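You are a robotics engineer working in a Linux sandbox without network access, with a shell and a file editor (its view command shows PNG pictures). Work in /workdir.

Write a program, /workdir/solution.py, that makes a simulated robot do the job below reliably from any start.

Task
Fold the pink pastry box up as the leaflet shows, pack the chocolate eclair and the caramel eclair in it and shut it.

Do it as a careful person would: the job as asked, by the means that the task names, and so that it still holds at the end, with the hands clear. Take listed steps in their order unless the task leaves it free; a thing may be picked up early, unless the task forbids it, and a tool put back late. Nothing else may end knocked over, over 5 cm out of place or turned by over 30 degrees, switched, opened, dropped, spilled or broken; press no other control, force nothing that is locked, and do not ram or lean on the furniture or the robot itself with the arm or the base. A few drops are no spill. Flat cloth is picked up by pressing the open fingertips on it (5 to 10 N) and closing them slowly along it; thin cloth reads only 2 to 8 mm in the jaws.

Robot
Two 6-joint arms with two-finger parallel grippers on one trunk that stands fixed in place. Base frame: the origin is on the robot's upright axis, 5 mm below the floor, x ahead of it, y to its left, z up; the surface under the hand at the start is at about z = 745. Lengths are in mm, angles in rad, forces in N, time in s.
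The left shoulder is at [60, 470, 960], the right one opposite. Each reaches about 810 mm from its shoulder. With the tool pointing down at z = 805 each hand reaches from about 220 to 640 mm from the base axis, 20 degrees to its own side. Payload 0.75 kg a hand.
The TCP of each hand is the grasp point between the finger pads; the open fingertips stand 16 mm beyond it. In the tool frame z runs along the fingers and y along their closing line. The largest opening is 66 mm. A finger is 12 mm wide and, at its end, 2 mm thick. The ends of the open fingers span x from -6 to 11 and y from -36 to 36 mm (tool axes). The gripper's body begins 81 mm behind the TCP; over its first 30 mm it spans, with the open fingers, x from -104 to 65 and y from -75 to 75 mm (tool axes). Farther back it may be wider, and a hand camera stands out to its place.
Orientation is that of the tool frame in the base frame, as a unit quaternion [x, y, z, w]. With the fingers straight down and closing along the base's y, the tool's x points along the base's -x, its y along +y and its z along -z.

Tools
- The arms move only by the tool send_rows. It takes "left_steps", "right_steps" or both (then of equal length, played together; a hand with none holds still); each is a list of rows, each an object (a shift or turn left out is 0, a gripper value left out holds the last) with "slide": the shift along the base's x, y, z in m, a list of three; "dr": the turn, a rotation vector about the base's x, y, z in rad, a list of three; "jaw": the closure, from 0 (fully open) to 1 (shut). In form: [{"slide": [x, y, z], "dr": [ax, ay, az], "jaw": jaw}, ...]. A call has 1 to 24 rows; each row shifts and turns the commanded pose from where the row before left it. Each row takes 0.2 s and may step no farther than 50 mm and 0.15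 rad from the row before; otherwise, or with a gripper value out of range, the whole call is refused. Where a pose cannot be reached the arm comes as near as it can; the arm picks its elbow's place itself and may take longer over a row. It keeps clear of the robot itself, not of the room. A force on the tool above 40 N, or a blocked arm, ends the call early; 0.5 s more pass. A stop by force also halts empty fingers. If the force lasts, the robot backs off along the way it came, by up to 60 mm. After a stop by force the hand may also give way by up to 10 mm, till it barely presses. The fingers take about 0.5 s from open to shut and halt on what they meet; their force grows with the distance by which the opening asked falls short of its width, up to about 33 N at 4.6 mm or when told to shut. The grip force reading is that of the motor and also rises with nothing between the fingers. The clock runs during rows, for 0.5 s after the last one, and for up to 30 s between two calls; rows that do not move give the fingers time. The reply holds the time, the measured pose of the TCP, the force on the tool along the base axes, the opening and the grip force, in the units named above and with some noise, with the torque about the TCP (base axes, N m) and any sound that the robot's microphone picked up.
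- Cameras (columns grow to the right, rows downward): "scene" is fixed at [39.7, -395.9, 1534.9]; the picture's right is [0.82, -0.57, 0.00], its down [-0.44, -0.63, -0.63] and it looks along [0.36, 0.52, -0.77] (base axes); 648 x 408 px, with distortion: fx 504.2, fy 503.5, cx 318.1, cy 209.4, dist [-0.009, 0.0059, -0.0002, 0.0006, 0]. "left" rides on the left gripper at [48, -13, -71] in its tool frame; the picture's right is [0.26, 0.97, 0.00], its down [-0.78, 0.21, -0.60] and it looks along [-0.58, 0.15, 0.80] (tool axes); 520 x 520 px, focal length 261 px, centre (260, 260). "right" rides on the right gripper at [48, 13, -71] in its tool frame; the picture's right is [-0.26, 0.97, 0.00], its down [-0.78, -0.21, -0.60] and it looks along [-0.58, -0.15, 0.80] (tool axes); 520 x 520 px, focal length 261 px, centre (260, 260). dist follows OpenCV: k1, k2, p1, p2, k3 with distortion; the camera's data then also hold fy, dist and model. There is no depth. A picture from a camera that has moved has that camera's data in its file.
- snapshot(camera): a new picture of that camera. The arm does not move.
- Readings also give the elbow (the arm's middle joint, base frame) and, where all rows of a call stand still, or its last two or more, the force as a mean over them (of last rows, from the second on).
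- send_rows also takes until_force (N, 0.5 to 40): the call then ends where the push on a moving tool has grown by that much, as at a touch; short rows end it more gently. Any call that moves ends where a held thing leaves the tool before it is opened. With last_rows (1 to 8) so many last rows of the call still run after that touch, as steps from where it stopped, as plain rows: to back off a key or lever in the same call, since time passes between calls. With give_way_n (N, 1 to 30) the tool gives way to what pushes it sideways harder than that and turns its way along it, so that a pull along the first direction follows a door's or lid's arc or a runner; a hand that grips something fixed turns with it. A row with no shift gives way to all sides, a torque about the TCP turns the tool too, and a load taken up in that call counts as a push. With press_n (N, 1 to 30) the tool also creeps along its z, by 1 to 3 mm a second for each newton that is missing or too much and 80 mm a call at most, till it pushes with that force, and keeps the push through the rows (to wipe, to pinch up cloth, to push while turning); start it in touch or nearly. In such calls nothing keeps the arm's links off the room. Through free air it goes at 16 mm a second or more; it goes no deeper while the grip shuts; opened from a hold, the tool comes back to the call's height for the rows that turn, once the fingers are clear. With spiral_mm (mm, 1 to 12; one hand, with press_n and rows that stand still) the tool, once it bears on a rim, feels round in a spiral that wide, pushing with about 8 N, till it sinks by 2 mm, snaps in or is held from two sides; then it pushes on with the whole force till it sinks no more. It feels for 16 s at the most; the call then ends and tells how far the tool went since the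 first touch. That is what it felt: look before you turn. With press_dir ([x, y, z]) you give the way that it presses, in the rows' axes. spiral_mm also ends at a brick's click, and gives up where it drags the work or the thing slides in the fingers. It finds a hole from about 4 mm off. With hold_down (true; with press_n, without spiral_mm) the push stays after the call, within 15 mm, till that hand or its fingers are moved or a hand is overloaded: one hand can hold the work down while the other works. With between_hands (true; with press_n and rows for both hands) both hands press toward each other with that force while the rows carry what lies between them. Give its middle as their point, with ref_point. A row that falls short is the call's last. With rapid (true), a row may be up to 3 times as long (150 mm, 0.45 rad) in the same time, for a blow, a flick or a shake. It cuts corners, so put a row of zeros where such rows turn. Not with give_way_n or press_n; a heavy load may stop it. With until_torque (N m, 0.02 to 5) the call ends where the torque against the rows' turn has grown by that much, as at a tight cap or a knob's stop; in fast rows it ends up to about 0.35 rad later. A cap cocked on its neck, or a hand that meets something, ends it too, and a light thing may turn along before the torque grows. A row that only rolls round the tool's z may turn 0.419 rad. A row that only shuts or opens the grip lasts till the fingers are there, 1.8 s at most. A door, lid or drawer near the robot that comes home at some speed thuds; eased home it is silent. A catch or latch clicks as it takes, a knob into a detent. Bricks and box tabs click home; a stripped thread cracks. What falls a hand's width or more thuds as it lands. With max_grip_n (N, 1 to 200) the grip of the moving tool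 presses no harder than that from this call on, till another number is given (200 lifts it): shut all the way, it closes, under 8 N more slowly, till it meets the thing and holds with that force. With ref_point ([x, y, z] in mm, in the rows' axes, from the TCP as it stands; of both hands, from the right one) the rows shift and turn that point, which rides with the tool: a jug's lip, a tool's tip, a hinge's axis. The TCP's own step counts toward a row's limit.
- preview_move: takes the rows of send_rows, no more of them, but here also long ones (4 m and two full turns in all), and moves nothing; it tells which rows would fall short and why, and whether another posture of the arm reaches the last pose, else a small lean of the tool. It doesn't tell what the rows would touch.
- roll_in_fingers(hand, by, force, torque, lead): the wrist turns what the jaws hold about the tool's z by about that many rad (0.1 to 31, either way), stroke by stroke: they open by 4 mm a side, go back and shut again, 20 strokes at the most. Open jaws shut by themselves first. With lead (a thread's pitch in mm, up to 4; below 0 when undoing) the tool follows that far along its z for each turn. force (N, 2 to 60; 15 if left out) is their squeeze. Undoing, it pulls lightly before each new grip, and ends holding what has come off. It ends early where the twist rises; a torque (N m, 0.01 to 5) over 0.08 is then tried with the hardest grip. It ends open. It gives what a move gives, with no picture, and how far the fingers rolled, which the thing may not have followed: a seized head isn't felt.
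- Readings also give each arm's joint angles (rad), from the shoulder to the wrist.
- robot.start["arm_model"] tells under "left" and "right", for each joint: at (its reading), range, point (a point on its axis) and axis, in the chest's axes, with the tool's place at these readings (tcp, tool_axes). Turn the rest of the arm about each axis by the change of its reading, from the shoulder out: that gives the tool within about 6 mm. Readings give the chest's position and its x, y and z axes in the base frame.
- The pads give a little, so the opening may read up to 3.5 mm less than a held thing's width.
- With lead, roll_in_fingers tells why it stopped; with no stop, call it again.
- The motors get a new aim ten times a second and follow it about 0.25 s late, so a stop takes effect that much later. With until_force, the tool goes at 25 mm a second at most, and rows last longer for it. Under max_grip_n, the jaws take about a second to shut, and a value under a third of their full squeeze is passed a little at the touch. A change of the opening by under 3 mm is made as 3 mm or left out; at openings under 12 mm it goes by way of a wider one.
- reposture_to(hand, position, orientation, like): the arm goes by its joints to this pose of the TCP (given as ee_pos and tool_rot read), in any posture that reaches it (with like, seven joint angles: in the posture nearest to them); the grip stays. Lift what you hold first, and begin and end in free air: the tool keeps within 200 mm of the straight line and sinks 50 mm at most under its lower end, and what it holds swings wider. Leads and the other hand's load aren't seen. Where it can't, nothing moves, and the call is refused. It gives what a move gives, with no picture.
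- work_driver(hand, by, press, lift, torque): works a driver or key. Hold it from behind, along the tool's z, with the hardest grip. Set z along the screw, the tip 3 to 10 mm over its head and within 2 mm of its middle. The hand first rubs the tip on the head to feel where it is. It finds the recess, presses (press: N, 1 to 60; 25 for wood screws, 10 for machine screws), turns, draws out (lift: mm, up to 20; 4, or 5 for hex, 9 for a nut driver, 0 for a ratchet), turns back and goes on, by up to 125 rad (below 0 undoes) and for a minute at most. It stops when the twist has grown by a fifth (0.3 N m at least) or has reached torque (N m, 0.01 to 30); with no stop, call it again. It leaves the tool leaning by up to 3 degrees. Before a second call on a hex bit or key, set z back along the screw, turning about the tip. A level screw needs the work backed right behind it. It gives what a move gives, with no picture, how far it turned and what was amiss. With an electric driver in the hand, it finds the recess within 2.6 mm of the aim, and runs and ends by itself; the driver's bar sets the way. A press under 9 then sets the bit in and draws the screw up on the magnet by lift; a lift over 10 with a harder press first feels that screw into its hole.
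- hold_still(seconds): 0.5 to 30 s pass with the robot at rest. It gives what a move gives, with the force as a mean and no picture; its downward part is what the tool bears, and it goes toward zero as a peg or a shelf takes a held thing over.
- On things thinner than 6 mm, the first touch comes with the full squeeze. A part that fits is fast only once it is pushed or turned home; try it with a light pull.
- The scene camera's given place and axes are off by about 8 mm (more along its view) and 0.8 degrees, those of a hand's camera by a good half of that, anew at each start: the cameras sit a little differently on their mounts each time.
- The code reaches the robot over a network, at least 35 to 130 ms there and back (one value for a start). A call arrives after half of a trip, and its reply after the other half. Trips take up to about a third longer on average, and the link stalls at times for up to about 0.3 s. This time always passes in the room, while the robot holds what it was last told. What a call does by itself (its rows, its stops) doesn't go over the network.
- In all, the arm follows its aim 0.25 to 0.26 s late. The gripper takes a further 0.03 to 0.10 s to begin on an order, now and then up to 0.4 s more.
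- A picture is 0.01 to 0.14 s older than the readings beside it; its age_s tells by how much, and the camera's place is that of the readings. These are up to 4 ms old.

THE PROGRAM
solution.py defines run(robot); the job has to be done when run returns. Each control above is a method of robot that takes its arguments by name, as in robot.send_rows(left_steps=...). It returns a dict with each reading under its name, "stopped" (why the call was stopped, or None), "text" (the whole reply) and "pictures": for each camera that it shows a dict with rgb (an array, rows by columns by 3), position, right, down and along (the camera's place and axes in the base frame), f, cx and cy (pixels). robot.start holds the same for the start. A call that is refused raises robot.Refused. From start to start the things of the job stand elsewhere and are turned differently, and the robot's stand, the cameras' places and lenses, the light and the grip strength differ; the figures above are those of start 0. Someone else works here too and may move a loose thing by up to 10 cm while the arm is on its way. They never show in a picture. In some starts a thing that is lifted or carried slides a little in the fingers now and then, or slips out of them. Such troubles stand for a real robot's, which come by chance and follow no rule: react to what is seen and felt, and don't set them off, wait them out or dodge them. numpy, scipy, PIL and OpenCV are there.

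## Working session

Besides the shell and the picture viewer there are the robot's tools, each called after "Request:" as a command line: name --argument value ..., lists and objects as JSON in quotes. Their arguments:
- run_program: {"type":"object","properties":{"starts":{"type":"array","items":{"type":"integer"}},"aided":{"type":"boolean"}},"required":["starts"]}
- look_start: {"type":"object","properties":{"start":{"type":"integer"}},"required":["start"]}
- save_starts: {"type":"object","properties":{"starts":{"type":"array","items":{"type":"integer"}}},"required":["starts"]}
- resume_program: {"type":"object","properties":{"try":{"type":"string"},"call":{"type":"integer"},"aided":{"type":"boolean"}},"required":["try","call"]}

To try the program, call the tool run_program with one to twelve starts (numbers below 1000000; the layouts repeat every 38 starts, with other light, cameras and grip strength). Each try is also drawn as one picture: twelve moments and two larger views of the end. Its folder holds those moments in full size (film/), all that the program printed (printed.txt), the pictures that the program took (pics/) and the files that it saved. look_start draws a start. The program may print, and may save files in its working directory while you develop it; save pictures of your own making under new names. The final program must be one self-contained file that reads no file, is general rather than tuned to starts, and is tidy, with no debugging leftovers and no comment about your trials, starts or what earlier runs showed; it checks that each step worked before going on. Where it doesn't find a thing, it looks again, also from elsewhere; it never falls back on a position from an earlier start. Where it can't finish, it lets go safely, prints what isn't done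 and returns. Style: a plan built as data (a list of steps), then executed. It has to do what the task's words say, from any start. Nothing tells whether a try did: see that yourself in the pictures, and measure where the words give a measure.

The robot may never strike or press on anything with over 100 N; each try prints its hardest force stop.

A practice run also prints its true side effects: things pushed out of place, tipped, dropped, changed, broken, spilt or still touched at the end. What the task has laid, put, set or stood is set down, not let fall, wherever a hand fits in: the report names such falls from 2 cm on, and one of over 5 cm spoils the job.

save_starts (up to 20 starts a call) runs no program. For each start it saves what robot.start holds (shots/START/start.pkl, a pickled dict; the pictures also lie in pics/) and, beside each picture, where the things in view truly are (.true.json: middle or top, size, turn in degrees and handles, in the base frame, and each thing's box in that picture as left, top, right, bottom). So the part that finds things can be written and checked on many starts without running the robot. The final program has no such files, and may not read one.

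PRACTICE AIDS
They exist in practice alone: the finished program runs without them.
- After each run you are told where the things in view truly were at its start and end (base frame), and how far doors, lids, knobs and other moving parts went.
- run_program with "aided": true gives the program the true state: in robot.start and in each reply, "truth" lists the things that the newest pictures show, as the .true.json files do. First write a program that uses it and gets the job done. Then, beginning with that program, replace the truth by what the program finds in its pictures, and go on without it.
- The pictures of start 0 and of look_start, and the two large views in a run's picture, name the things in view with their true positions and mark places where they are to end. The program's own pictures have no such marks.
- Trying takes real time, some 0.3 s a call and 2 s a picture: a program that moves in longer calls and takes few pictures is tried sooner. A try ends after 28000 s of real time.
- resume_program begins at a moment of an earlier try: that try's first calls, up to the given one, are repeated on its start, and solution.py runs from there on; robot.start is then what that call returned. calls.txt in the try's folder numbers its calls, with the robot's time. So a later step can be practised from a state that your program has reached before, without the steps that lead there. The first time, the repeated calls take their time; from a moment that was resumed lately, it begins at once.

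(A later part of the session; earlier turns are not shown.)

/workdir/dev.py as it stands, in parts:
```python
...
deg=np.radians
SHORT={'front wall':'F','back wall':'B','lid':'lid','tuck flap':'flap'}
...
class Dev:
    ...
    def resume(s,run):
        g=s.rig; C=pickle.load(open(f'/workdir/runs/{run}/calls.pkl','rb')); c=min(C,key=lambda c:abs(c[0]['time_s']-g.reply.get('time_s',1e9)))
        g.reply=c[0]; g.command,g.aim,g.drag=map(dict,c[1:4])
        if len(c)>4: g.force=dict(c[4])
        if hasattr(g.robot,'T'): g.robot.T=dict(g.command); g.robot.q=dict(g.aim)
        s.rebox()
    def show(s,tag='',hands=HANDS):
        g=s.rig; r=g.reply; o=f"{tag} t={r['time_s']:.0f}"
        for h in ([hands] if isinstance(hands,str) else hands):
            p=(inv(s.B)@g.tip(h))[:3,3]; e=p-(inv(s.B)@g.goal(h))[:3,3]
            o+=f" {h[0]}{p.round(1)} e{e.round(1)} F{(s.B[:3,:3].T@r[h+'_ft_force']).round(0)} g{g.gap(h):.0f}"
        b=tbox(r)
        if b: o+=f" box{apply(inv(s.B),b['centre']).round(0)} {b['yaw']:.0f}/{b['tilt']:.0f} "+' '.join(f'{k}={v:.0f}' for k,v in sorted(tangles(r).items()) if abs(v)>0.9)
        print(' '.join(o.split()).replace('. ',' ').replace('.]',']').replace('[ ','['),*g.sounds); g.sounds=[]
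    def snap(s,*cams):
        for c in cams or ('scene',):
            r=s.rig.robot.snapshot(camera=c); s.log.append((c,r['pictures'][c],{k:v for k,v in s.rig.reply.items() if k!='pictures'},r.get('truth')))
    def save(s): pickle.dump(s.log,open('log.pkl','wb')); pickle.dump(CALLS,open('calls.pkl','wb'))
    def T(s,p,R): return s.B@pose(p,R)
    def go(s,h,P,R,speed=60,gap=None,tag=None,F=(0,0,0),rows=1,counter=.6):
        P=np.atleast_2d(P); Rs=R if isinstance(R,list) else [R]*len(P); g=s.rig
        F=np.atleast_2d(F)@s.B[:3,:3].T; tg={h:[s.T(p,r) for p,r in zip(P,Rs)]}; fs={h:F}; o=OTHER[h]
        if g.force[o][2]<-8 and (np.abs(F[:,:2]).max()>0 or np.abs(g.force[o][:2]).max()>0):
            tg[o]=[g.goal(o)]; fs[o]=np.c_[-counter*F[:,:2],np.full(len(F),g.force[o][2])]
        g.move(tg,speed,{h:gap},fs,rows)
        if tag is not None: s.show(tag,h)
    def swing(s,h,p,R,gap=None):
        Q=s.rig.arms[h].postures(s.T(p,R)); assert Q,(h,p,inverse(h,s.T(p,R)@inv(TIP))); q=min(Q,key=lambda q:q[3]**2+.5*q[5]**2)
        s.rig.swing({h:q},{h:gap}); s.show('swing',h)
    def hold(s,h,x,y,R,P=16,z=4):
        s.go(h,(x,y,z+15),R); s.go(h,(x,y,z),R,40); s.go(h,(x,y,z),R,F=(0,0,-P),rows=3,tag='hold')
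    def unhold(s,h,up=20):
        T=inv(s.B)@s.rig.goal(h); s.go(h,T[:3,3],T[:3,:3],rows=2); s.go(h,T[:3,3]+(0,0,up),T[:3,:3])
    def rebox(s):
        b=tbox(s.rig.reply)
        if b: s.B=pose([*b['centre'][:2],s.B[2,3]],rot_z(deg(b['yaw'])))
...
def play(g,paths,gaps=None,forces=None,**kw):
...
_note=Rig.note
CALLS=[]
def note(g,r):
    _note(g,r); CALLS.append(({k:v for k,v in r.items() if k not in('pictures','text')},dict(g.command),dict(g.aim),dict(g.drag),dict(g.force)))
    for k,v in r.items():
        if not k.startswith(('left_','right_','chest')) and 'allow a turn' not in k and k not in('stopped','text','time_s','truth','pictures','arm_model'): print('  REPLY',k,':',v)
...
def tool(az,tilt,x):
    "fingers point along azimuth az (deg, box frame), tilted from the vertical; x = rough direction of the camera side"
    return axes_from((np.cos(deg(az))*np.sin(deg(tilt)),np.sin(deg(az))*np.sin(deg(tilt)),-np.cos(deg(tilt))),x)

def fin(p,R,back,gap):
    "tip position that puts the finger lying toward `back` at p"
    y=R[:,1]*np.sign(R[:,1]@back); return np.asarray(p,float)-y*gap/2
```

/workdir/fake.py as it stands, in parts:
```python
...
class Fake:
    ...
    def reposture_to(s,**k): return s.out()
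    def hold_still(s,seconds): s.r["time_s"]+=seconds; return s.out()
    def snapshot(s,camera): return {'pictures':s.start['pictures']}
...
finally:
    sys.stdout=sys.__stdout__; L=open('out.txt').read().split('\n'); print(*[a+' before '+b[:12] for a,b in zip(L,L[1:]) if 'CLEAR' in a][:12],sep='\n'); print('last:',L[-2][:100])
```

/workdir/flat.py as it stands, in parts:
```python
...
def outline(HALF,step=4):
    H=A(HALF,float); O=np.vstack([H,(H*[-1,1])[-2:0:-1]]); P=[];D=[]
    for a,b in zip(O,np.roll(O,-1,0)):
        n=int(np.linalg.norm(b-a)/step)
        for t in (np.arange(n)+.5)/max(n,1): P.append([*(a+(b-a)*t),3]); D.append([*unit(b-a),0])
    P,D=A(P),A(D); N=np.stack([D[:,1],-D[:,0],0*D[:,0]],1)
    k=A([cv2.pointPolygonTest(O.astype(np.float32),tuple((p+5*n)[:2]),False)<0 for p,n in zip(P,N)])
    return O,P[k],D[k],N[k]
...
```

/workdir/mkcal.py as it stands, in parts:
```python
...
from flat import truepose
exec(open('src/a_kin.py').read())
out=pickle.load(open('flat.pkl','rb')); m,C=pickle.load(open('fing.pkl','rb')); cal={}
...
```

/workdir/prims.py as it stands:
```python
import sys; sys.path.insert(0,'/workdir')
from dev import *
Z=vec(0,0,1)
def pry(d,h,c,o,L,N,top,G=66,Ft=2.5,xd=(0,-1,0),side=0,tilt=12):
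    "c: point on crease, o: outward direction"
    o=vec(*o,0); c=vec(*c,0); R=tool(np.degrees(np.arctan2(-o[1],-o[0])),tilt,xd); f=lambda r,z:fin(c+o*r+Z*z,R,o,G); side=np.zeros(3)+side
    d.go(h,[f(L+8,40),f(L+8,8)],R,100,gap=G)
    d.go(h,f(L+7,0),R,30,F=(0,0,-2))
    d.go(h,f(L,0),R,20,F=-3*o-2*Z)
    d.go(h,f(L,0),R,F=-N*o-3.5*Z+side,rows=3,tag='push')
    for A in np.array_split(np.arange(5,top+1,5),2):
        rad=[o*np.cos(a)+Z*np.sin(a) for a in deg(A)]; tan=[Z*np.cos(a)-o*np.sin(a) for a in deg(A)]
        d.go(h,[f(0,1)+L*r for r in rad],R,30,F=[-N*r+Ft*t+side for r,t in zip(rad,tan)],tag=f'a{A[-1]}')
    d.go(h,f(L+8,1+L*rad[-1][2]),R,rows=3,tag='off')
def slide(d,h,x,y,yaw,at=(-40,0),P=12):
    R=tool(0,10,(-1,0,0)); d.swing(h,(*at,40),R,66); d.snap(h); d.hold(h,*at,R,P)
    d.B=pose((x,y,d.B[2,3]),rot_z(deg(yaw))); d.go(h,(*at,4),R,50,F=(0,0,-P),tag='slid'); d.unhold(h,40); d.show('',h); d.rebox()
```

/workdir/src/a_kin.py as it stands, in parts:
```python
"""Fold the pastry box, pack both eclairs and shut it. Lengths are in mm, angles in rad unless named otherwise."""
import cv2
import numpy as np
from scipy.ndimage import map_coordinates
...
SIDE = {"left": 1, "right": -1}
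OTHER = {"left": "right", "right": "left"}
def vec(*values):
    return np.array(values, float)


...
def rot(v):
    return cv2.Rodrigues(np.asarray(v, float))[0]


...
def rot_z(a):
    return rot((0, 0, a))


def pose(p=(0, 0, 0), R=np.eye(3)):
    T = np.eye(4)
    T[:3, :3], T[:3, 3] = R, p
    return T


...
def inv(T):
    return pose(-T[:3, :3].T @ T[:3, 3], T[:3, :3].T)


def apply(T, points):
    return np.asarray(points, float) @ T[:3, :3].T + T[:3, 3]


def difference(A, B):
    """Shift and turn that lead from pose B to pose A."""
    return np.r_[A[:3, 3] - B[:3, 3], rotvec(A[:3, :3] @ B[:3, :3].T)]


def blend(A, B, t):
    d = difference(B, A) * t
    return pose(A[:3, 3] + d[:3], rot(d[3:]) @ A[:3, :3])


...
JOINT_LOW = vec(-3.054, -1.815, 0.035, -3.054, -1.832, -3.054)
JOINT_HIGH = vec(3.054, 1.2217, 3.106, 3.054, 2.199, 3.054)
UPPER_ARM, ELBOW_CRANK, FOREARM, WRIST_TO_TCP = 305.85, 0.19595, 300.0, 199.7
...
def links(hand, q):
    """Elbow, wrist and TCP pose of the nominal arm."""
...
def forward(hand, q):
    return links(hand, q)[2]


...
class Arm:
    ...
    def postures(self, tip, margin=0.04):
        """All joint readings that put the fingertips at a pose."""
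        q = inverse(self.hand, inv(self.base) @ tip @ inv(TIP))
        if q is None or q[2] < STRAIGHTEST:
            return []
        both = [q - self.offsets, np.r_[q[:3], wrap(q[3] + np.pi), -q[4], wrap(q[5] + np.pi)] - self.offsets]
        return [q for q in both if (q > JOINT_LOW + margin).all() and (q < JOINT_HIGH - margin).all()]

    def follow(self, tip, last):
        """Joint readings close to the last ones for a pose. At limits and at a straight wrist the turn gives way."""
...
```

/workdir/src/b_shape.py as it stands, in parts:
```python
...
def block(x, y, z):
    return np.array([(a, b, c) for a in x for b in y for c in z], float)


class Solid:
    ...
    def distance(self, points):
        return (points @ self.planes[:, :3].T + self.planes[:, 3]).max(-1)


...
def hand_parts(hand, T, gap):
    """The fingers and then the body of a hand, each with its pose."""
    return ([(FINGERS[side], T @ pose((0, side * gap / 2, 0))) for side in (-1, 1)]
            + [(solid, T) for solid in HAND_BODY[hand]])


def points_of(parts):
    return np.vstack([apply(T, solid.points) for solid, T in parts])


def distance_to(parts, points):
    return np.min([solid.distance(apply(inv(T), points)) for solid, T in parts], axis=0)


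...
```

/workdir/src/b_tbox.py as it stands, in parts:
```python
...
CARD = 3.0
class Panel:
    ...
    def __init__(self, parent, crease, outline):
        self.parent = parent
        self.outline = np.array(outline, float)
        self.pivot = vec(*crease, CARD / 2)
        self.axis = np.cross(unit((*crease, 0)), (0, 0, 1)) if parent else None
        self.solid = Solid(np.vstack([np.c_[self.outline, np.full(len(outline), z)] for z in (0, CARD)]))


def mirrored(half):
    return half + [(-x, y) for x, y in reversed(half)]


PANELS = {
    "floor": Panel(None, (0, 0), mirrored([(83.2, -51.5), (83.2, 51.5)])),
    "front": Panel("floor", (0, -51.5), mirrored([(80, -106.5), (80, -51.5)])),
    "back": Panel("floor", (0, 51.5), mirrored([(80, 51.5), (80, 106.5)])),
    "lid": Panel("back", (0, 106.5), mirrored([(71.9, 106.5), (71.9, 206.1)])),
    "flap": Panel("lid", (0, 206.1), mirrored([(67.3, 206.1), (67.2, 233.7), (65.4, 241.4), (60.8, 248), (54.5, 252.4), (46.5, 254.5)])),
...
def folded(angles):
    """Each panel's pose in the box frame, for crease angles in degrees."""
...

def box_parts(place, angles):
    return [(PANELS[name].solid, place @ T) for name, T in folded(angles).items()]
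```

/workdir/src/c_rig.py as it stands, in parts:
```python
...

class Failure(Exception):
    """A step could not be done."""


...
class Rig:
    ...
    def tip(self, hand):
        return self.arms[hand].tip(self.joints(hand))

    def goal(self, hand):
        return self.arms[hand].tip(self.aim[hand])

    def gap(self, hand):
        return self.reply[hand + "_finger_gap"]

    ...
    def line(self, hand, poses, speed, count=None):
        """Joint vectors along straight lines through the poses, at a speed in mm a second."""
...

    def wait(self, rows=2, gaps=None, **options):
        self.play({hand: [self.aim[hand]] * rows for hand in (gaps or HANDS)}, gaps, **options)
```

```bash
cd /workdir && for r in $(ls -d runs/* | tail -3); do echo $r; grep -v swing $r/out.txt; done
```

```text
runs/018_start36
hold t=11 l[-42.4 -0.5 4.1] e[-2.4 -0.5 0.1] F[0 -1 16] g66 box[0 -0 2] -98/0
slid t=12 l[-37.2 -5 4.4] e[2.8 -5 0.4] F[8 2 6] g66 box[14 -11 2] -95/0
t=15 l[-40 -0.2 43.5] e[0 -0.2 -0.5] F[-1 -0 -4] g66 box[13 -10 2] -95/0
hold t=24 r[45.3 155.3 6.7] e[0.3 0.3 0.7] F[-3 4 17] g0 box[0 0 2] -95/0
push t=29 l[-85.4 163.1 6.7] e[0 -1.9 -0.2] F[-11 -1 7] g66 box[0 0 2] -95/0
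a25 t=30 l[-82.1 164.1 24.2] e[-1 -0.9 -3 ] F[-11 1 -1] g66 box[-1 -0 2] -95/0 lw=22
a45 t=32 l[-70.8 163.9 41.1] e[1.2 -1.1 0.8] F[-14 -8 5] g66 box[-1 -0 2] -95/0 lw=47
off t=33 l[-93.2 163.7 38.7] e[0.2 -1.3 -1.5] F[5 11 -3] g66 box[-1 -0 2] -96/0 lw=20
hold t=43 r[65.6 -21.7 8 ] e[0.6 0.3 1 ] F[-1 1 18] g0 box[-1 1 2] -96/0 lw=20
under t=45 l[-73 164.6 26.1] e[-1.6 -0.4 2.1] F[-4 -7 3] g50 box[-0 0 2] -96/0 lw=25
in t=47 l[-50.8 166.6 33.2] e[-2.5 1.6 2.3] F[-6 -7 2] g50 box[2 2 2] -98/0 B=6 lid=3 lw=28
b30 t=49 l[-50.1 143.8 75.8] e[-2.6 1.3 -2.2] F[1 10 -7] g50 box[3 3 4] -99/1 B=26 lid=7 lw=22 rfe=1 ro=1
b60 t=51 l[-55.3 92.6 114.6] e[-1.2 0.1 -1 ] F[0 9 -7] g50 box[3 3 4] -98/1 B=58 lid=7 lw=21 rfe=1 ro=1
b90 t=53 l[-54.5 29 123.3] e[-0.3 -1.4 0.3] F[-0 6 -5] g50 box[1 0 2] -96/0 B=88 lid=7 lw=21 rfe=1 ro=1
b120 t=55 l[-53.9 -29.5 102.3] e[0.2 -1.1 -0.3] F[-1 3 2] g50 box[1 0 2] -96/0 B=118 lid=7 lw=21 rfe=1 ro=1
b140 t=57 l[-54.1 -57.6 75.8] e[0 1.7 2.4] F[-3 -1 7] g50 box[1 0 2] -96/0 B=136 lid=10 lw=21 rbe=-2 rfe=1 rw=-12
held t=66 l[-54.1 -58 75.4] e[0.1 1.3 2 ] F[-2 -0 6] g50 r[67.7 -20.5 7.9] e[1.2 1.3 0.9] F[-1 0 19] g0 box[1 0 2] -96/0 B=136 lid=10 lw=21 rbe=-3 rfe=1 rw=-13
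b100 t=68 l[-53.5 9.4 121.2] e[0.7 -0.5 1.5] F[-1 -1 -1] g50 box[1 0 2] -96/0 B=99 lbe=-1 lid=3 lw=21 rbe=-1 rfe=1 rw=-1
b70 t=70 l[-54.6 70.6 123 ] e[-0.4 -1.8 1.3] F[-1 -6 3] g50 box[1 0 2] -96/0 B=79 lbe=-1 lid=1 lw=21 rbe=-1 rfe=1 rw=-1
out t=72 l[-143 71.7 123.2] e[1.1 -0.7 1.5] F[2 5 -5] g50 box[1 0 2] -96/0 B=79 lbe=-1 lw=21 rbe=-1 rfe=1 rw=-1
runs/018_start4
hold t=10 l[-42.1 0.3 4.2] e[-2.1 0.3 0.2] F[-4 -3 20] g66 box[0 0 1] -89/0
slid t=13 l[-36.5 -7 4.5] e[3.5 -7 0.5] F[9 -0 6] g66 box[18 -32 1] -90/0
t=15 l[-41.8 0.2 41.3] e[-1.8 0.2 -2.7] F[1 -0 -4] g66 box[17 -30 1] -91/0
hold t=24 r[44.2 153.3 6.3] e[-0.8 -1.7 0.3] F[-2 0 18] g0 box[0 0 1] -91/0
push t=29 l[-86.6 164.3 6.6] e[-1.2 -0.7 -0.2] F[-14 -4 6] g66 box[-1 -0 1] -91/0
a25 t=30 l[-84.2 164.3 20.9] e[-3.1 -0.7 -6.3] F[-13 0 -3] g66 box[-1 -0 1] -91/0 lw=18
a45 t=31 l[-76.1 164.7 36 ] e[-4.1 -0.3 -4.2] F[-19 -10 7] g66 box[-1 -0 1] -91/0 lw=40
off t=33 l[-95.1 164.7 35.7] e[-1.7 -0.3 -4.6] F[8 12 -3] g66 box[0 0 1] -91/0 lw=16
hold t=42 r[65.3 -22 7 ] e[0.3 0 0 ] F[-2 1 19] g0 box[0 0 1] -91/0 lw=16
under t=45 l[-72.7 164.2 23.2] e[-1.3 -0.8 -0.7] F[-4 -8 3] g50 box[0 0 1] -91/0 lw=22
in t=46 l[-50 165.9 32.2] e[-1.7 0.9 1.2] F[-6 -8 2] g50 box[2 4 1] -94/0 B=6 flap=-2 lid=2 lw=28
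b30 t=48 l[-49.8 143.9 73.1] e[-2.3 1.4 -4.9] F[3 9 -8] g50 box[3 5 2] -95/1 B=26 flap=-1 lid=7 lw=20
b60 t=50 l[-55.1 93.4 113.4] e[-1 1 -2.3] F[0 5 -2] g50 box[3 5 2] -95/1 B=59 flap=-1 lid=7 lw=17
b90 t=52 l[-54.4 29.2 121.2] e[-0.3 -1.2 -1.8] F[1 6 -6] g50 box[2 2 1] -93/0 B=90 flap=-1 lid=7 lw=17
b120 t=54 l[-53.9 -29.2 101.8] e[0.2 -0.8 -0.8] F[1 4 1] g50 box[2 2 1] -92/0 B=120 flap=-1 lid=7 lw=17
b140 t=56 l[-55.1 -56.6 76 ] e[-1 2.7 2.6] F[-5 -1 8] g50 box[2 2 1] -92/0 B=136 flap=-1 lid=13 lw=17 rbe=-2 rw=-21
held t=65 l[-55.1 -56.9 75.8] e[-1 2.3 2.4] F[-4 -1 9] g50 r[65.4 -22 7 ] e[0.4 -0 0 ] F[1 -2 21] g0 box[2 2 1] -92/0 B=137 flap=-1 lid=11 lw=17 rbe=-5 rw=-21
b100 t=68 l[-54.8 8.8 118.9] e[-0.7 -1 -0.7] F[-1 -3 -4] g50 box[2 2 1] -92/0 B=102 flap=-1 lbe=-1 lid=2 lw=17 rbe=-1
b70 t=70 l[-55.1 71.4 122.1] e[-1 -1 0.5] F[-2 -6 3] g50 box[2 2 1] -92/0 B=79 flap=-1 lbe=-1 lid=1 lw=17 rbe=-1
out t=72 l[-143.5 72.6 121.5] e[0.6 0.2 -0.2] F[2 6 -6] g50 box[2 2 1] -92/0 B=79 lbe=-1 lid=1 lw=17 rbe=-1
runs/018_start7
hold t=11 l[-40.9 -0.2 3.6] e[-0.9 -0.2 -0.4] F[2 3 18] g66 box[0 -1 1] -94/0
slid t=13 l[-31.4 -8 3.7] e[8.6 -8 -0.3] F[2 -8 14] g65 box[17 -13 1] -100/0
t=15 l[-40.2 -0.3 42 ] e[-0.2 -0.3 -2 ] F[1 0 -4] g66 box[14 -11 1] -100/0
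hold t=25 r[45.4 155.2 6.2] e[0.4 0.2 0.2] F[-2 3 17] g0 box[0 0 2] -100/0
push t=29 l[-86.1 164.5 6.7] e[-0.7 -0.5 -0.1] F[-17 -16 6] g66 box[-1 -0 2] -100/0
a25 t=31 l[-83.1 164.2 23.8] e[-2 -0.8 -3.5] F[-13 -2 2] g66 box[0 0 2] -100/0 lw=22
a45 t=32 l[-71.7 164.1 40.9] e[0.3 -0.9 0.6] F[-14 -12 7] g66 box[0 0 2] -100/0 lw=47
off t=33 l[-93.7 163.3 35.8] e[-0.3 -1.7 -4.5] F[6 15 -3] g66 box[0 0 2] -100/0 lw=20
hold t=43 r[64.6 -22.2 7.2] e[-0.4 -0.2 0.2] F[-1 1 18] g0 box[0 0 1] -100/0 lw=20
under t=46 l[-72.6 165.3 24 ] e[-1.2 0.3 0.1] F[-3 -10 3] g50 box[0 0 1] -100/0 lw=24
in t=47 l[-50.9 166 32.4] e[-2.5 1 1.5] F[-5 -11 2] g50 box[2 3 1] -102/0 B=6 lid=2 lw=28
b30 t=49 l[-50.1 143.4 73.1] e[-2.6 0.9 -4.9] F[0 11 -7] g51 box[3 5 3] -103/1 B=26 lid=7 lw=22
b60 t=51 l[-55.3 92.3 113.5] e[-1.2 -0.2 -2.1] F[2 7 -6] g50 box[3 5 3] -103/1 B=60 lid=7 lw=21
b90 t=53 l[-54.6 29.3 120.8] e[-0.5 -1.1 -2.1] F[1 8 -6] g50 box[2 3 1] -102/0 B=91 lid=7 lw=21
b120 t=55 l[-54.6 -29.6 101 ] e[-0.5 -1.3 -1.6] F[1 3 1] g50 box[2 3 1] -102/0 B=121 lid=7 lw=21
b140 t=57 l[-55.1 -56.6 75.6] e[-1 2.6 2.3] F[-3 -1 6] g51 box[3 2 1] -102/0 B=136 lid=12 lw=21 rbe=-3 rw=-16
held t=66 l[-55.1 -57.5 74.8] e[-1 1.8 1.4] F[-3 -1 6] g51 r[65.5 -20.2 7.2] e[0.5 1.8 0.2] F[-0 -0 19] g0 box[3 2 1] -102/0 B=137 lid=12 lw=21 rbe=-5 rw=-17
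b100 t=69 l[-54.2 8.8 119.8] e[-0.1 -1.1 0.2] F[-1 -5 3] g50 box[3 2 1] -102/0 B=102 lbe=-1 lid=3 lw=21 rbe=-1 rw=-6
b70 t=71 l[-54.5 70.3 122.5] e[-0.4 -2.1 0.8] F[-1 -6 3] g50 box[3 2 1] -102/0 B=79 lbe=-1 lid=1 lw=21 rbe=-1 rw=-6
out t=73 l[-143.5 71.4 119.9] e[0.6 -1 -1.7] F[1 6 -5] g50 box[3 2 1] -102/0 B=79 lbe=-1 lid=1 lw=21 rbe=-1 rw=-6
```

View /workdir/runs/018_start36/film.png

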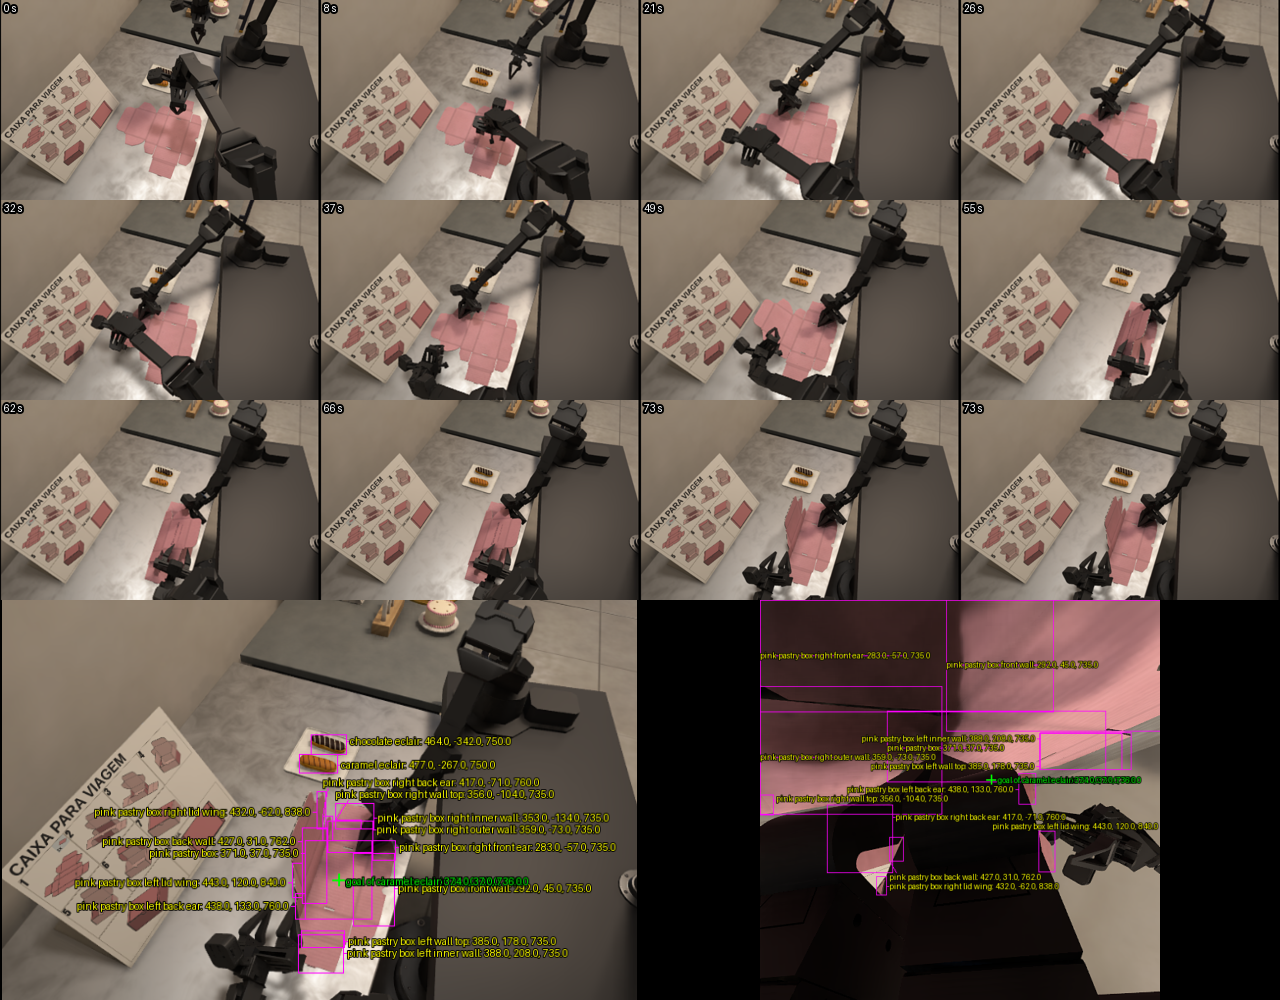

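```bash
cd /workdir && cp solution.py exp_back.py
cat > opt.py <<'E'
# offline search of a holding pose that stays clear of a list of scenes [(pusher pose, gap, angles)]
from dev import *
PLACES=[pose((x,y,740),rot_z(deg(a))) for x,y,a in((380,40,-90),(365,100,-82),(395,100,-98),(370,0,-98),(390,0,-82))]
def otool(az,tilt,roll): return tool(az,max(tilt,1e-3),(-np.cos(deg(az)),-np.sin(deg(az)),-.3))@rot_z(deg(roll))
def reach(h,T,places=PLACES):
    m=99
    for B in places:
        Q=[q for q in Arm(h).postures(B@T)]
        if not Q: return -50
        m=min(m,max(min(100*(3.0-abs(q[3])),100*(3.0-abs(q[5])),100*abs(q[4])+10) for q in Q),STAND.distance(points_of(hand_parts(h,B@T,0))).min())
    return m
def boxclear(h,T,gap,angles,skip=(),fingers=True):
    P=hand_parts(h,T,gap)[0 if fingers else 2:]; pts=points_of(P); out={}
    for n,F in folded(angles).items():
        if n in skip: continue
        S=PANELS[n].solid; out[n]=min(S.distance(apply(inv(F),pts)).min(),distance_to(P,apply(F,S.points)).min())
    n=min(out,key=out.get); return round(out[n],1),n
def search(h,scenes,lo,hi,on='floor',gap=0,pen=lambda v:0,n=500,zs=3,seed=0):
    rng=np.random.default_rng(seed)
    other=np.vstack([points_of(hand_parts(OTHER[h],T,g)) for T,g,a in scenes])[::2]
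    card=np.vstack([apply(F,PANELS[k].solid.points) for T,g,a in scenes for k,F in folded(a).items() if k!=on]); card=np.unique(card[card[:,2]>zs+2].round(0),axis=0)
    def score(v,show=False):
        R=otool(*v[2:]); low=points_of(hand_parts(h,pose(R=R),gap)[:2])[:,2].min(); T=pose((v[0],v[1],zs-low),R); P=hand_parts(h,T,gap)
        r=reach(h,T)
        if r<0 and not show: return -100
        c=(distance_to(P,other).min()*.6,distance_to(P,card).min(),points_of(P[2:])[:,2].min()-3,r)
        if show: print(v.round(0),'z',T[2,3].round(1),'hands*.6/card/table/reach',np.round(c,1))
        return min(c)-pen(v)
    lo,hi=np.array(lo,float),np.array(hi,float); V=rng.uniform(lo,hi,(n,5)); S=np.array([score(v) for v in V])
    for i in np.argsort(-S)[:4]:
        v,s=V[i],S[i]
        for k in range(120):
            w=np.clip(v+rng.normal(size=5)*(4,4,5,3,10)*(1.3-k/120),lo,hi); t=score(w)
            if t>s: v,s=w,t
        score(v,True)
E
cat > o1.py <<'E'
from opt import *
for xd in(1,-1):
  for xp in (-30,):
    R=tool(90,12,(xd,0,0)); sc=[]
    for a in range(0,151,25):
        G=np.interp(a,[0,60,100],[50,50,0]); r=np.interp(a,[0,40,90],[55,50,42])
        sc.append((pose(fin((xp,-51.5-r*np.cos(deg(a)),1.5+r*np.sin(deg(a))),R,(0,-1,0),G),R),G,{'front':a,'back':80,'left wing':20}))
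    print(xd,xp,[round(reach('left',s[0])) for s in sc],[boxclear('left',*s,skip=('front','floor')) for s in sc][-2:])
    search('right',sc,(-30,5,130,0,-180),(40,40,230,55,180),pen=lambda v:.1*abs(v[0]-xp))
E
time python3 o1.py
```

```text
1 -30 [5, 10, 10, 9, 9, 11, 13] [(np.float64(28.9), 'left front ear'), (np.float64(24.5), 'lid')]
[  2.  12. 188.  29. 180.] z 5.4 hands*.6/card/table/reach [ 2.2  2.1 40.1 66.2]
[-22.  40. 164.  39. 167.] z 6.3 hands*.6/card/table/reach [ 1.1  1.  10.9 29.9]
[  3.  27. 151.  31. 143.] z 5.7 hands*.6/card/table/reach [-0.3  0.6 36.6 34.6]
[  8.  13. 189.  25. 180.] z 5.1 hands*.6/card/table/reach [ 2.1  1.8 49.  67.2]
-1 -30 [5, 15, 31, 41, 43, 58, 70] [(np.float64(29.3), 'left front ear'), (np.float64(24.5), 'lid')]
[-28.  38. 167.  33. 163.] z 6.0 hands*.6/card/table/reach [-3.2 -3.2 25.5 44.9]
[  0.  39. 170.  26. 168.] z 5.3 hands*.6/card/table/reach [-0.7 -0.7 46.1 46.4]
[ -16.   40.  171.   38. -105.] z 5.0 hands*.6/card/table/reach [-4.  -3.4 25.4 40.5]
[ 24.  26. 176.  49. 115.] z 5.9 hands*.6/card/table/reach [ 6.2 -0.3  5.3 47. ]
real	0m6.064s
user	0m5.907s
sys	0m0.360s
```

```bash
cd /workdir && cat > o1.py <<'E'
from opt import *
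for xd in(1,-1):
  for xp,lean in ((-22,25),(-22,35)):
    R=rot((deg(12),0,0))@tool(0,lean,(xd,0,0)); sc=[]
    for a in range(0,151,25):
        G=np.interp(a,[0,60,100],[50,50,0]); r=np.interp(a,[0,40,90],[55,50,42])
        sc.append((pose(fin((xp,-51.5-r*np.cos(deg(a)),4+r*np.sin(deg(a))),R,(0,-1,0),G),R),G,{'front':a,'back':80,'left wing':20}))
    print(xd,xp,lean,[round(reach('left',s[0])) for s in sc],min(boxclear('left',*s,skip=('front','floor')) for s in sc))
    search('right',sc,(-30,5,130,0,-180),(50,40,230,55,180),pen=lambda v:.1*abs(v[0]-xp))
E
sed -i 's/np.argsort(-S)\[:4\]/np.argsort(-S)[:3]/; s/return round(out\[n\],1),n/return round(float(out[n]),1),n/' opt.py; python3 o1.py
```

```text
1 -22 25 [2, 12, 23, 26, 25, 25, 24] (18.5, 'left front ear')
[ -7.  21. 182.  42. -27.] z 6.6 hands*.6/card/table/reach [-1.2 -1.1 22.7 54. ]
[  1.  17. 174.  23. 177.] z 5.0 hands*.6/card/table/reach [10.3  2.8 55.3 34.2]
[-19.  32. 150.  31.   3.] z 5.6 hands*.6/card/table/reach [-2.3 -3.  44.5 42.4]
1 -22 35 [2, 10, 21, 23, 23, 25, 26] (10.8, 'left wing')
[-13.  25. 180.  33.   4.] z 5.8 hands*.6/card/table/reach [ 5.3  1.9 42.3 57.8]
[ -16.   37.  153.   30. -108.] z 4.7 hands*.6/card/table/reach [ 5.1  3.8 42.2 43. ]
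[-10.  27. 177.  29. 180.] z 5.4 hands*.6/card/table/reach [13.   3.7 40.2 44.5]
-1 -22 25 [2, 12, 25, 27, 26, 27, 25] (19.3, 'left wing')
[  7.  20. 160.  29. 142.] z 5.5 hands*.6/card/table/reach [ 6.8  3.5 42.5 41. ]
[-19.  35. 147.  35.   1.] z 5.9 hands*.6/card/table/reach [-3.2 -2.8 38.4 33.2]
[  29.   22.  164.   18. -127.] z 4.4 hands*.6/card/table/reach [ 4.9  4.7 67.1 11.3]
-1 -22 35 [2, 10, 22, 24, 24, 26, 26] (10.8, 'left wing')
[ -8.  14. 188.  44. -16.] z 6.7 hands*.6/card/table/reach [-0.6 -1.5 19.1 63.3]
[   6.   39.  150.   22. -125.] z 4.7 hands*.6/card/table/reach [ 4.9  5.2 58.8 34.5]
[ -11.   29.  160.   28. -109.] z 4.7 hands*.6/card/table/reach [ 5.4  4.6 45.4 31.6]
```

```bash
cd /workdir && python3 - <<'E'
t=open('dev.py').read()
t+='''
def _faces(p):
    lo,hi=p.outline.min(0),p.outline.max(0); G=np.array([(x,y,1.5) for x in np.arange(lo[0]+4,hi[0],9) for y in np.arange(lo[1]+4,hi[1],9)])
    G=G[p.solid.distance(G)<0]; E=np.vstack([np.linspace(a,b,2+int(np.linalg.norm(a-b)/5)) for a,b in zip(p.outline,np.roll(p.outline,1,0))])
    return np.vstack([G,np.c_[E,np.full(len(E),1.5)]])
FACE={n:_faces(p) for n,p in PANELS.items()}
def boxclear(h,T,gap,angles,skip=(),fingers=True):
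    P=hand_parts(h,T,gap)[0 if fingers else 2:]
    out={n:distance_to(P,apply(F,FACE[n])).min()-1.5 for n,F in folded(angles).items() if n not in skip}
    n=min(out,key=out.get); return round(float(out[n]),1),n
def otool(az,tilt,roll): return tool(az,max(tilt,1e-3),(-np.cos(deg(az)),-np.sin(deg(az)),-.3))@rot_z(deg(roll))
'''
open('dev.py','w').write(t)
t=open('opt.py').read()
a=t.index('def boxclear'); b=t.index('def search')
t=t[:a]+t[b:]
t=t.replace("PANELS[k].solid.points","FACE[k]").replace("n=500","n=900")
open('opt.py','w').write(t)
E
sed -i 's/for xp,lean in ((-22,25),(-22,35))/for xp,lean in ((-25,25),)/' o1.py; python3 o1.py
```

```text
1 -25 25 [1, 12, 23, 25, 24, 25, 24] (14.7, 'left wing')
[ 46.  27. 179.  44. -87.] z 4.6 hands*.6/card/table/reach [28.3  5.9 14.2 51.2]
[  -4.   23.  161.   31. -140.] z 5.6 hands*.6/card/table/reach [ 0.9  0.6 37.6 17.6]
[ -25.   11.  172.   31. -136.] z 5.6 hands*.6/card/table/reach [-3.1 -3.8 39.6 19.9]
-1 -25 25 [1, 12, 25, 27, 26, 26, 25] (14.7, 'left wing')
[ 46.  27. 179.  44. -87.] z 4.6 hands*.6/card/table/reach [26.4  5.9 14.2 51.2]
[ -19.   17.  166.   35. -122.] z 5.5 hands*.6/card/table/reach [-1.6 -1.2 35.3 33.2]
[  -3.   34.  145.   31. -109.] z 4.8 hands*.6/card/table/reach [ 2.   0.7 41.1 40.2]
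```

```bash
cd /workdir && sed -i 's/for xp,lean in ((-25,25),)/for xp,lean in ((22,20),(22,30))/; s/(50,40,230/(72,40,230/;s/(-30,5,130/(20,5,130/' o1.py; python3 o1.py
```

```text
1 22 20 [5, 7, 14, 17, 18, 23, 26] (20.8, 'lid')
[ 69.  30. 168.  49. -11.] z 7.0 hands*.6/card/table/reach [12.  10.9 11.3 38.2]
[ 65.  28. 174.  38. -92.] z 4.3 hands*.6/card/table/reach [10.8  9.2 27.5 43.3]
[ 63.  29. 174.  39. -88.] z 4.4 hands*.6/card/table/reach [14.7  8.5 24.  46. ]
1 22 30 [8, 14, 19, 22, 21, 23, 23] (18.4, 'lid')
[ 71.  31. 167.  46.  -8.] z 6.8 hands*.6/card/table/reach [16.6 11.9 16.1 35.1]
[ 65.  28. 174.  38. -92.] z 4.3 hands*.6/card/table/reach [16.1  9.2 27.5 43.3]
[ 63.  29. 174.  39. -88.] z 4.4 hands*.6/card/table/reach [16.5  8.5 24.  46. ]
-1 22 20 [8, 18, 34, 42, 46, 46, 44] (20.8, 'lid')
[ 72.  26. 176.  44. -90.] z 4.4 hands*.6/card/table/reach [11.2  9.9 15.5 46.1]
[ 71.  17. 189.  37. -81.] z 4.7 hands*.6/card/table/reach [13.5  8.5 28.4 62.3]
[ 36.  23. 181.  49. 107.] z 5.6 hands*.6/card/table/reach [17.5  1.9  3.8 55.2]
-1 22 30 [8, 15, 21, 23, 23, 24, 24] (18.4, 'lid')
[ 69.  26. 176.  49.   5.] z 6.9 hands*.6/card/table/reach [12.2 11.  13.8 50.6]
[ 65.  28. 174.  38. -92.] z 4.3 hands*.6/card/table/reach [14.9  9.2 27.5 43.3]
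[ 63.  29. 174.  39. -88.] z 4.4 hands*.6/card/table/reach [16.4  8.5 24.  46. ]
```

```bash
cd /workdir && python3 - <<'E'
t=open('src/b_tbox.py').read()
t=t.replace('''for z in (0, CARD)]))

''','''for z in (0, CARD)]))
        low, high = self.outline.min(0), self.outline.max(0)
        grid = block(np.arange(low[0] + 4, high[0], 9), np.arange(low[1] + 4, high[1], 9), (CARD / 2,))
        rim = np.vstack([np.linspace(a, b, 2 + int(np.linalg.norm(a - b) / 5)) for a, b in zip(self.outline, np.roll(self.outline, 1, 0))])
        self.points = np.vstack([grid[self.solid.distance(grid) < 0], np.c_[rim, np.full(len(rim), CARD / 2)]])

''',1)
t=t[:t.index('def box_parts')]+'''def box_points(place, angles):
    return np.vstack([apply(place @ T, PANELS[name].points) for name, T in folded(angles).items()])
'''
open('src/b_tbox.py','w').write(t)
t=open('src/c_rig.py').read()
t+='''
    def clearance(self, hand, q, gap, obstacles, table):
        """How far a hand and its forearm stay from obstacle points, from the table and from the robot's stand."""
        parts = hand_parts(hand, self.arms[hand].tip(q), gap)
        own = points_of(parts)
        elbow, wrist, _ = links(hand, q)
        along = np.clip((obstacles - elbow) @ (wrist - elbow) / FOREARM**2, 0, 1)
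        forearm = np.linalg.norm(obstacles - elbow - along[:, None] * (wrist - elbow), axis=1).min() - 35
        return min(distance_to(parts, obstacles).min(), forearm, STAND.distance(own).min(), own[:, 2].min() - table)

    def travel(self, hand, tip, gap, obstacles, table):
        """Takes a hand to a pose by the shortest clear way through a few raised or withdrawn postures."""
        arm, other, start = self.arms[hand], OTHER[hand], self.aim[hand]
        ends = arm.postures(tip)
        if not ends:
            raise Failure(f"the {hand} hand cannot reach {tip[:3, 3].round()}")
        end = min(ends, key=lambda q: q[3]**2 + 0.5 * q[5]**2)
        obstacles = np.vstack([obstacles, points_of(hand_parts(other, self.goal(other), self.gap(other)))])
        widest = max(gap, self.gap(hand))
        tight = [(arm.tip(q)[:3, 3], self.clearance(hand, q, widest, obstacles, table)) for q in (start, end)]

        def free(a, b):
            for q in np.linspace(a, b, 3 + int(np.abs((b - a) * LEVERS).max() / 12))[1:]:
                needed = min(15, *(room - 1.5 + 0.1 * np.linalg.norm(arm.tip(q)[:3, 3] - p) for p, room in tight))
                if self.clearance(hand, q, widest, obstacles, table) < needed:
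                    return False
            return True

        nodes = [start, end]
        for q in np.linspace(start, end, 3):
            T = arm.tip(q)
            for shift in [-50 * T[:3, 2], *(DETOURS * (1, SIDE[hand], 1))]:
                nodes.append(np.clip(arm.follow(pose(shift) @ T, q)[0], JOINT_LOW + 0.04, JOINT_HIGH - 0.04))
        apart = np.linalg.norm((np.array(nodes)[:, None] - nodes) * LEVERS, axis=2) + 30
        routes, reached = [(0, 0, [0])], set()
        while routes:
            _, length, route = heapq.heappop(routes)
            if route[-1] in reached or len(route) > 1 and not free(nodes[route[-2]], nodes[route[-1]]):
                continue
            if route[-1] == 1:
                return self.swing(hand, [nodes[i] for i in route[1:]], gap)
            reached.add(route[-1])
            for i in set(range(len(nodes))) - reached:
                heapq.heappush(routes, (length + apart[route[-1], i] + apart[i, 1], length + apart[route[-1], i], route + [i]))
        raise Failure(f"the {hand} hand finds no clear way to {tip[:3, 3].round()}")
'''
a=t.index('    def swing'); b=t.index('    def wait')
t=t[:a]+'''    def swing(self, hand, postures, gap):
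        """Moves an arm by its joints through the given joint vectors."""
        path = [self.aim[hand]]
        for q in postures:
            poses = [forward(hand, p) for p in np.linspace(path[-1], q, 13)]
            steps = np.array([difference(b, a) for a, b in zip(poses, poses[1:])]) * 12
            count = max(1, np.linalg.norm(steps[:, :3], axis=1).max() / 30, np.linalg.norm(steps[:, 3:], axis=1).max() / 0.135,
                        np.abs(q - path[-1]).max() / 0.2)
            path += [*np.linspace(path[-1], q, int(np.ceil(count)) + 1)[1:], q]
        self.play({hand: path[1:]}, {hand: gap})

'''+t[b:]
t=t.replace('''class Failure''','''LEVERS = vec(500, 500, 450, 200, 220, 120)
DETOURS = vec((0, 0, 50), (0, 0, 120), (0, 70, 20), (-40, 70, 90), (-40, 150, 60), (0, 120, 200))


class Failure''',1)
open('src/c_rig.py','w').write(t)
t=open('src/a_kin.py').read()
open('src/a_kin.py','w').write(t.replace("import cv2\n","import heapq\n\nimport cv2\n",1))
t=open('dev.py').read()
a=t.index('    def swing'); b=t.index('    def hold')
t=t[:a]+'''    def swing(s,h,p,R,gap=None):
        s.rig.travel(h,s.T(p,R),s.rig.gap(h) if gap is None else gap,box_points(s.B,ANG),s.B[2,3])
'''+t[b:]
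t=t.replace("s.go(h,(x,y,z+15),R); s.go(h,(x,y,z),R,40)","s.swing(h,(x,y,z+15),R,gap); s.go(h,(x,y,z),R,40)").replace("def hold(s,h,x,y,R,P=16,z=4):\n","def hold(s,h,x,y,R,P=16,z=None,gap=0,on=3):\n        z=on-points_of(hand_parts(h,pose(R=R),gap)[:2])[:,2].min()\n")
t=t.replace("CALLS=[]\n","CALLS=[]; ANG={}\ndef tnames(r): return {t['name'][16:].replace(' wall top',' top').replace(' wall','').replace('lid wing','wing').replace('tuck ',''):t['now'] for t in r.get('truth') or [] if t['name'][16:] in SHORT}\n")
t=t.replace("_note(g,r); CALLS","_note(g,r); ANG.update(tnames(r)); CALLS").replace("dict(g.force)))","dict(g.force),dict(ANG)))")
t=t.replace("        if len(c)>4:","        for e in C:\n            if e[0]['time_s']<=c[0]['time_s']: ANG.update(e[5] if len(e)>5 else tnames(e[0]))\n        if len(c)>4:")
a=t.index('def _faces'); b=t.index('def boxclear')
t=t[:a]+"FACE={n:p.points for n,p in PANELS.items()}\n"+t[b:]
t+='''
def snug(h,name,ang,xy,R,gap,side):
    "tip position with the finger `side` (0: both) at flat point xy of the panel, just touching its outer face"
    F=folded(ang)[name]; n=F[:3,2]; p=apply(F,(*xy,0))-R[:,1]*side*gap/2; card=apply(F,PANELS[name].points-(0,0,1.5))
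    lo,hi=-3,40
    for _ in range(9):
        m=(lo+hi)/2; P=[x for x,sd in zip(hand_parts(h,pose(p-n*m,R),gap),(-1,1)) if side in(0,sd)]
        q=apply(inv(F),points_of(P)); q[:,2]=np.minimum(q[:,2],1.5)
        if min(distance_to(P,card).min(),PANELS[name].solid.distance(q).min())<0: lo=m
        else: hi=m
    return p-n*hi,n
def sweep(d,h,name,keys,Ft,side=0,speed=40,step=10,split=3,extra=lambda a:{},Fx=0,skip=()):
    "keys: (angle, xy, R, gap)"
    out=[]
    for (a0,x0,R0,g0),(a1,x1,R1,g1) in zip(keys,keys[1:]):
        for t in np.linspace(0,1,1+int(np.ceil(abs(a1-a0)/step)))[1:]:
            a=a0+(a1-a0)*t; R=blend(pose(R=R0),pose(R=R1),t)[:3,:3]; gp=g0+(g1-g0)*t; ang={**ANG,name:a,**extra(a)}
            p,n=snug(h,name,ang,np.array(x0)*(1-t)+np.array(x1)*t,R,gp,side); out.append((a,p,R,gp,n*Ft+vec(Fx,0,0)))
            c=boxclear(h,pose(p,R),gp,ang,(name,*skip))
            if c[0]<1: print('  CLEAR box',round(a),c)
    for I in np.array_split(range(len(out)),split):
        A,P,Rs,G,F=zip(*[out[i] for i in I]); n=len(d.rig.line(h,[d.T(p,R) for p,R in zip(P,Rs)],speed))
        d.go(h,P,list(Rs),speed,np.interp(np.linspace(0,len(G)-1,n),range(len(G)),G),f'{name} {A[-1]:.0f}',F)
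def here(d,h): T=inv(d.B)@d.rig.goal(h); return T[:3,3],T[:3,:3]
def rel(d,h,dp,**k): p,R=here(d,h); d.go(h,p+dp,R,**k)
def assume(d,**k):
    if hasattr(d.rig.robot,'T'): ANG.update({n.replace('_',' '):v for n,v in k.items()})
'''
open('dev.py','w').write(t)
t=open('prims.py').read()
t=t.replace("xd=(0,-1,0),side=0,tilt=12)","xd=(0,-1,0),side=0,tilt=12,R=None)").replace("R=tool(np.degrees(np.arctan2(-o[1],-o[0])),tilt,xd); f=lambda r,z:fin(c+o*r+Z*z,R,o,G)","R=tool(np.degrees(np.arctan2(-o[1],-o[0])),tilt,xd) if R is None else R; f=lambda r,z:fin(c+o*r+Z*(z+5*abs(R[2,0])),R,o,G)")
t=t.replace("d.go(h,[f(L+8,40),f(L+8,8)],R,100,gap=G)","d.swing(h,f(L+8,20),R,G); d.go(h,f(L+8,8),R)")
t=t.replace("d.hold(h,*at,R,P)","d.hold(h,*at,R,P,gap=66)")
open('prims.py','w').write(t)
t=open('fake.py').read()
open('fake.py','w').write(t.replace("b[:12]","b[:18]").replace("[:12],sep","[:25],sep"))
E
cat > solution.py <<'E'
import sys; sys.path.insert(0,'/workdir')
from prims import *
def run(robot):
  d=Dev(robot,36); g=d.rig; L,Rt='left','right'
  try:
    d.resume('018_start36')
    d.unhold(Rt); d.hold(Rt,66,28,otool(168,47,-8),P=18); d.rebox()
    R=rot((deg(12),0,0))@tool(0,28,(-1,0,0)); G=50; sd=int(np.sign(-R[1,1]))
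    pry(d,L,(27,-51.5),(0,-1),55,12,40,G=G,Ft=4,side=(3,0,0),R=R); assume(d,front=16)
    f=lambda *p:fin(p,R,(0,-1,0),G)
    d.go(L,f(27,-112,5),R); d.go(L,f(27,-103,5),R,30,F=(0,1,0),tag='under')
    sweep(d,L,'front',[(20,(27,-103),R,G),(50,(27,-97),R,G),(100,(27,-94),R,G),(150,(27,-94),R,20)],4.5,sd,split=5,Fx=1)
    g.wait(40); d.show('held'); d.snap('scene')
    sweep(d,L,'front',[(150,(27,-94),R,20),(120,(27,-94),R,40),(80,(27,-94),R,40)],0,sd,split=2)
    rel(d,L,(0,0,40),tag='up'); d.snap('scene')
  finally: d.save()
E
python3 fake.py 36 73
```

```text
  CLEAR hands/stand/table [ 5. 85. 16.] before front 130 t=99 l[2
  CLEAR hands/stand/table [-3. 91. 16.] before front 150 t=100 l[
  CLEAR hands/stand/table [-3. 93. 16.] before held t=109 l[24.2 
  CLEAR hands/stand/table [ 2. 80. 16.] before front 110 t=110 l[
last: up t=112 l[27.1 -41.2 87.3] e[0.1 -0.3 0.1] F[0 1 0] g40
```

```bash
cd /workdir && sed -i 's/(100,(27,-94),R,G),(150,(27,-94),R,20)/(100,(27,-94),R,22),(150,(27,-94),R,16)/; s/(150,(27,-94),R,20),(120,(27,-94),R,40),(80,(27,-94),R,40)/(150,(27,-94),R,16),(80,(27,-94),R,22)/; s/G=50; sd/G=40; sd/; s/hold(Rt,66,28/hold(Rt,70,30/' solution.py; python3 fake.py 36 73
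```

```text
  CLEAR hands/stand/table [61.  5. 16.] before push t=88 l[22.1 -
  CLEAR hands/stand/table [-0. 87. 16.] before front 150 t=100 l[
  CLEAR hands/stand/table [-0. 91. 16.] before held t=109 l[24.2 
  CLEAR hands/stand/table [ 5. 70. 16.] before front 110 t=110 l[
last: up t=112 l[27.1 -50 85.4] e[0.1 -0.3 0.1] F[0 1 0] g22
```

```bash
cd /workdir && sed -i 's/hold(Rt,70,30,otool(168,47,-8)/hold(Rt,68,28,otool(175,41,-90)/' solution.py; python3 fake.py 36 73;  sed -i 's/tool(0,28,(-1,0,0))/tool(0,32,(-1,0,0))/; s/27,/25,/g' solution.py; python3 fake.py 36 73
```

```text
  CLEAR hands/stand/table [41.  5. 22.] before push t=90 l[22.1 -
last: up t=114 l[27.1 -50 85.4] e[0.1 -0.3 0.1] F[0 1 0] g22

last: up t=118 l[25.3 -50.2 85.4] e[0.3 -0.5 0.1] F[0 1 0] g22
```

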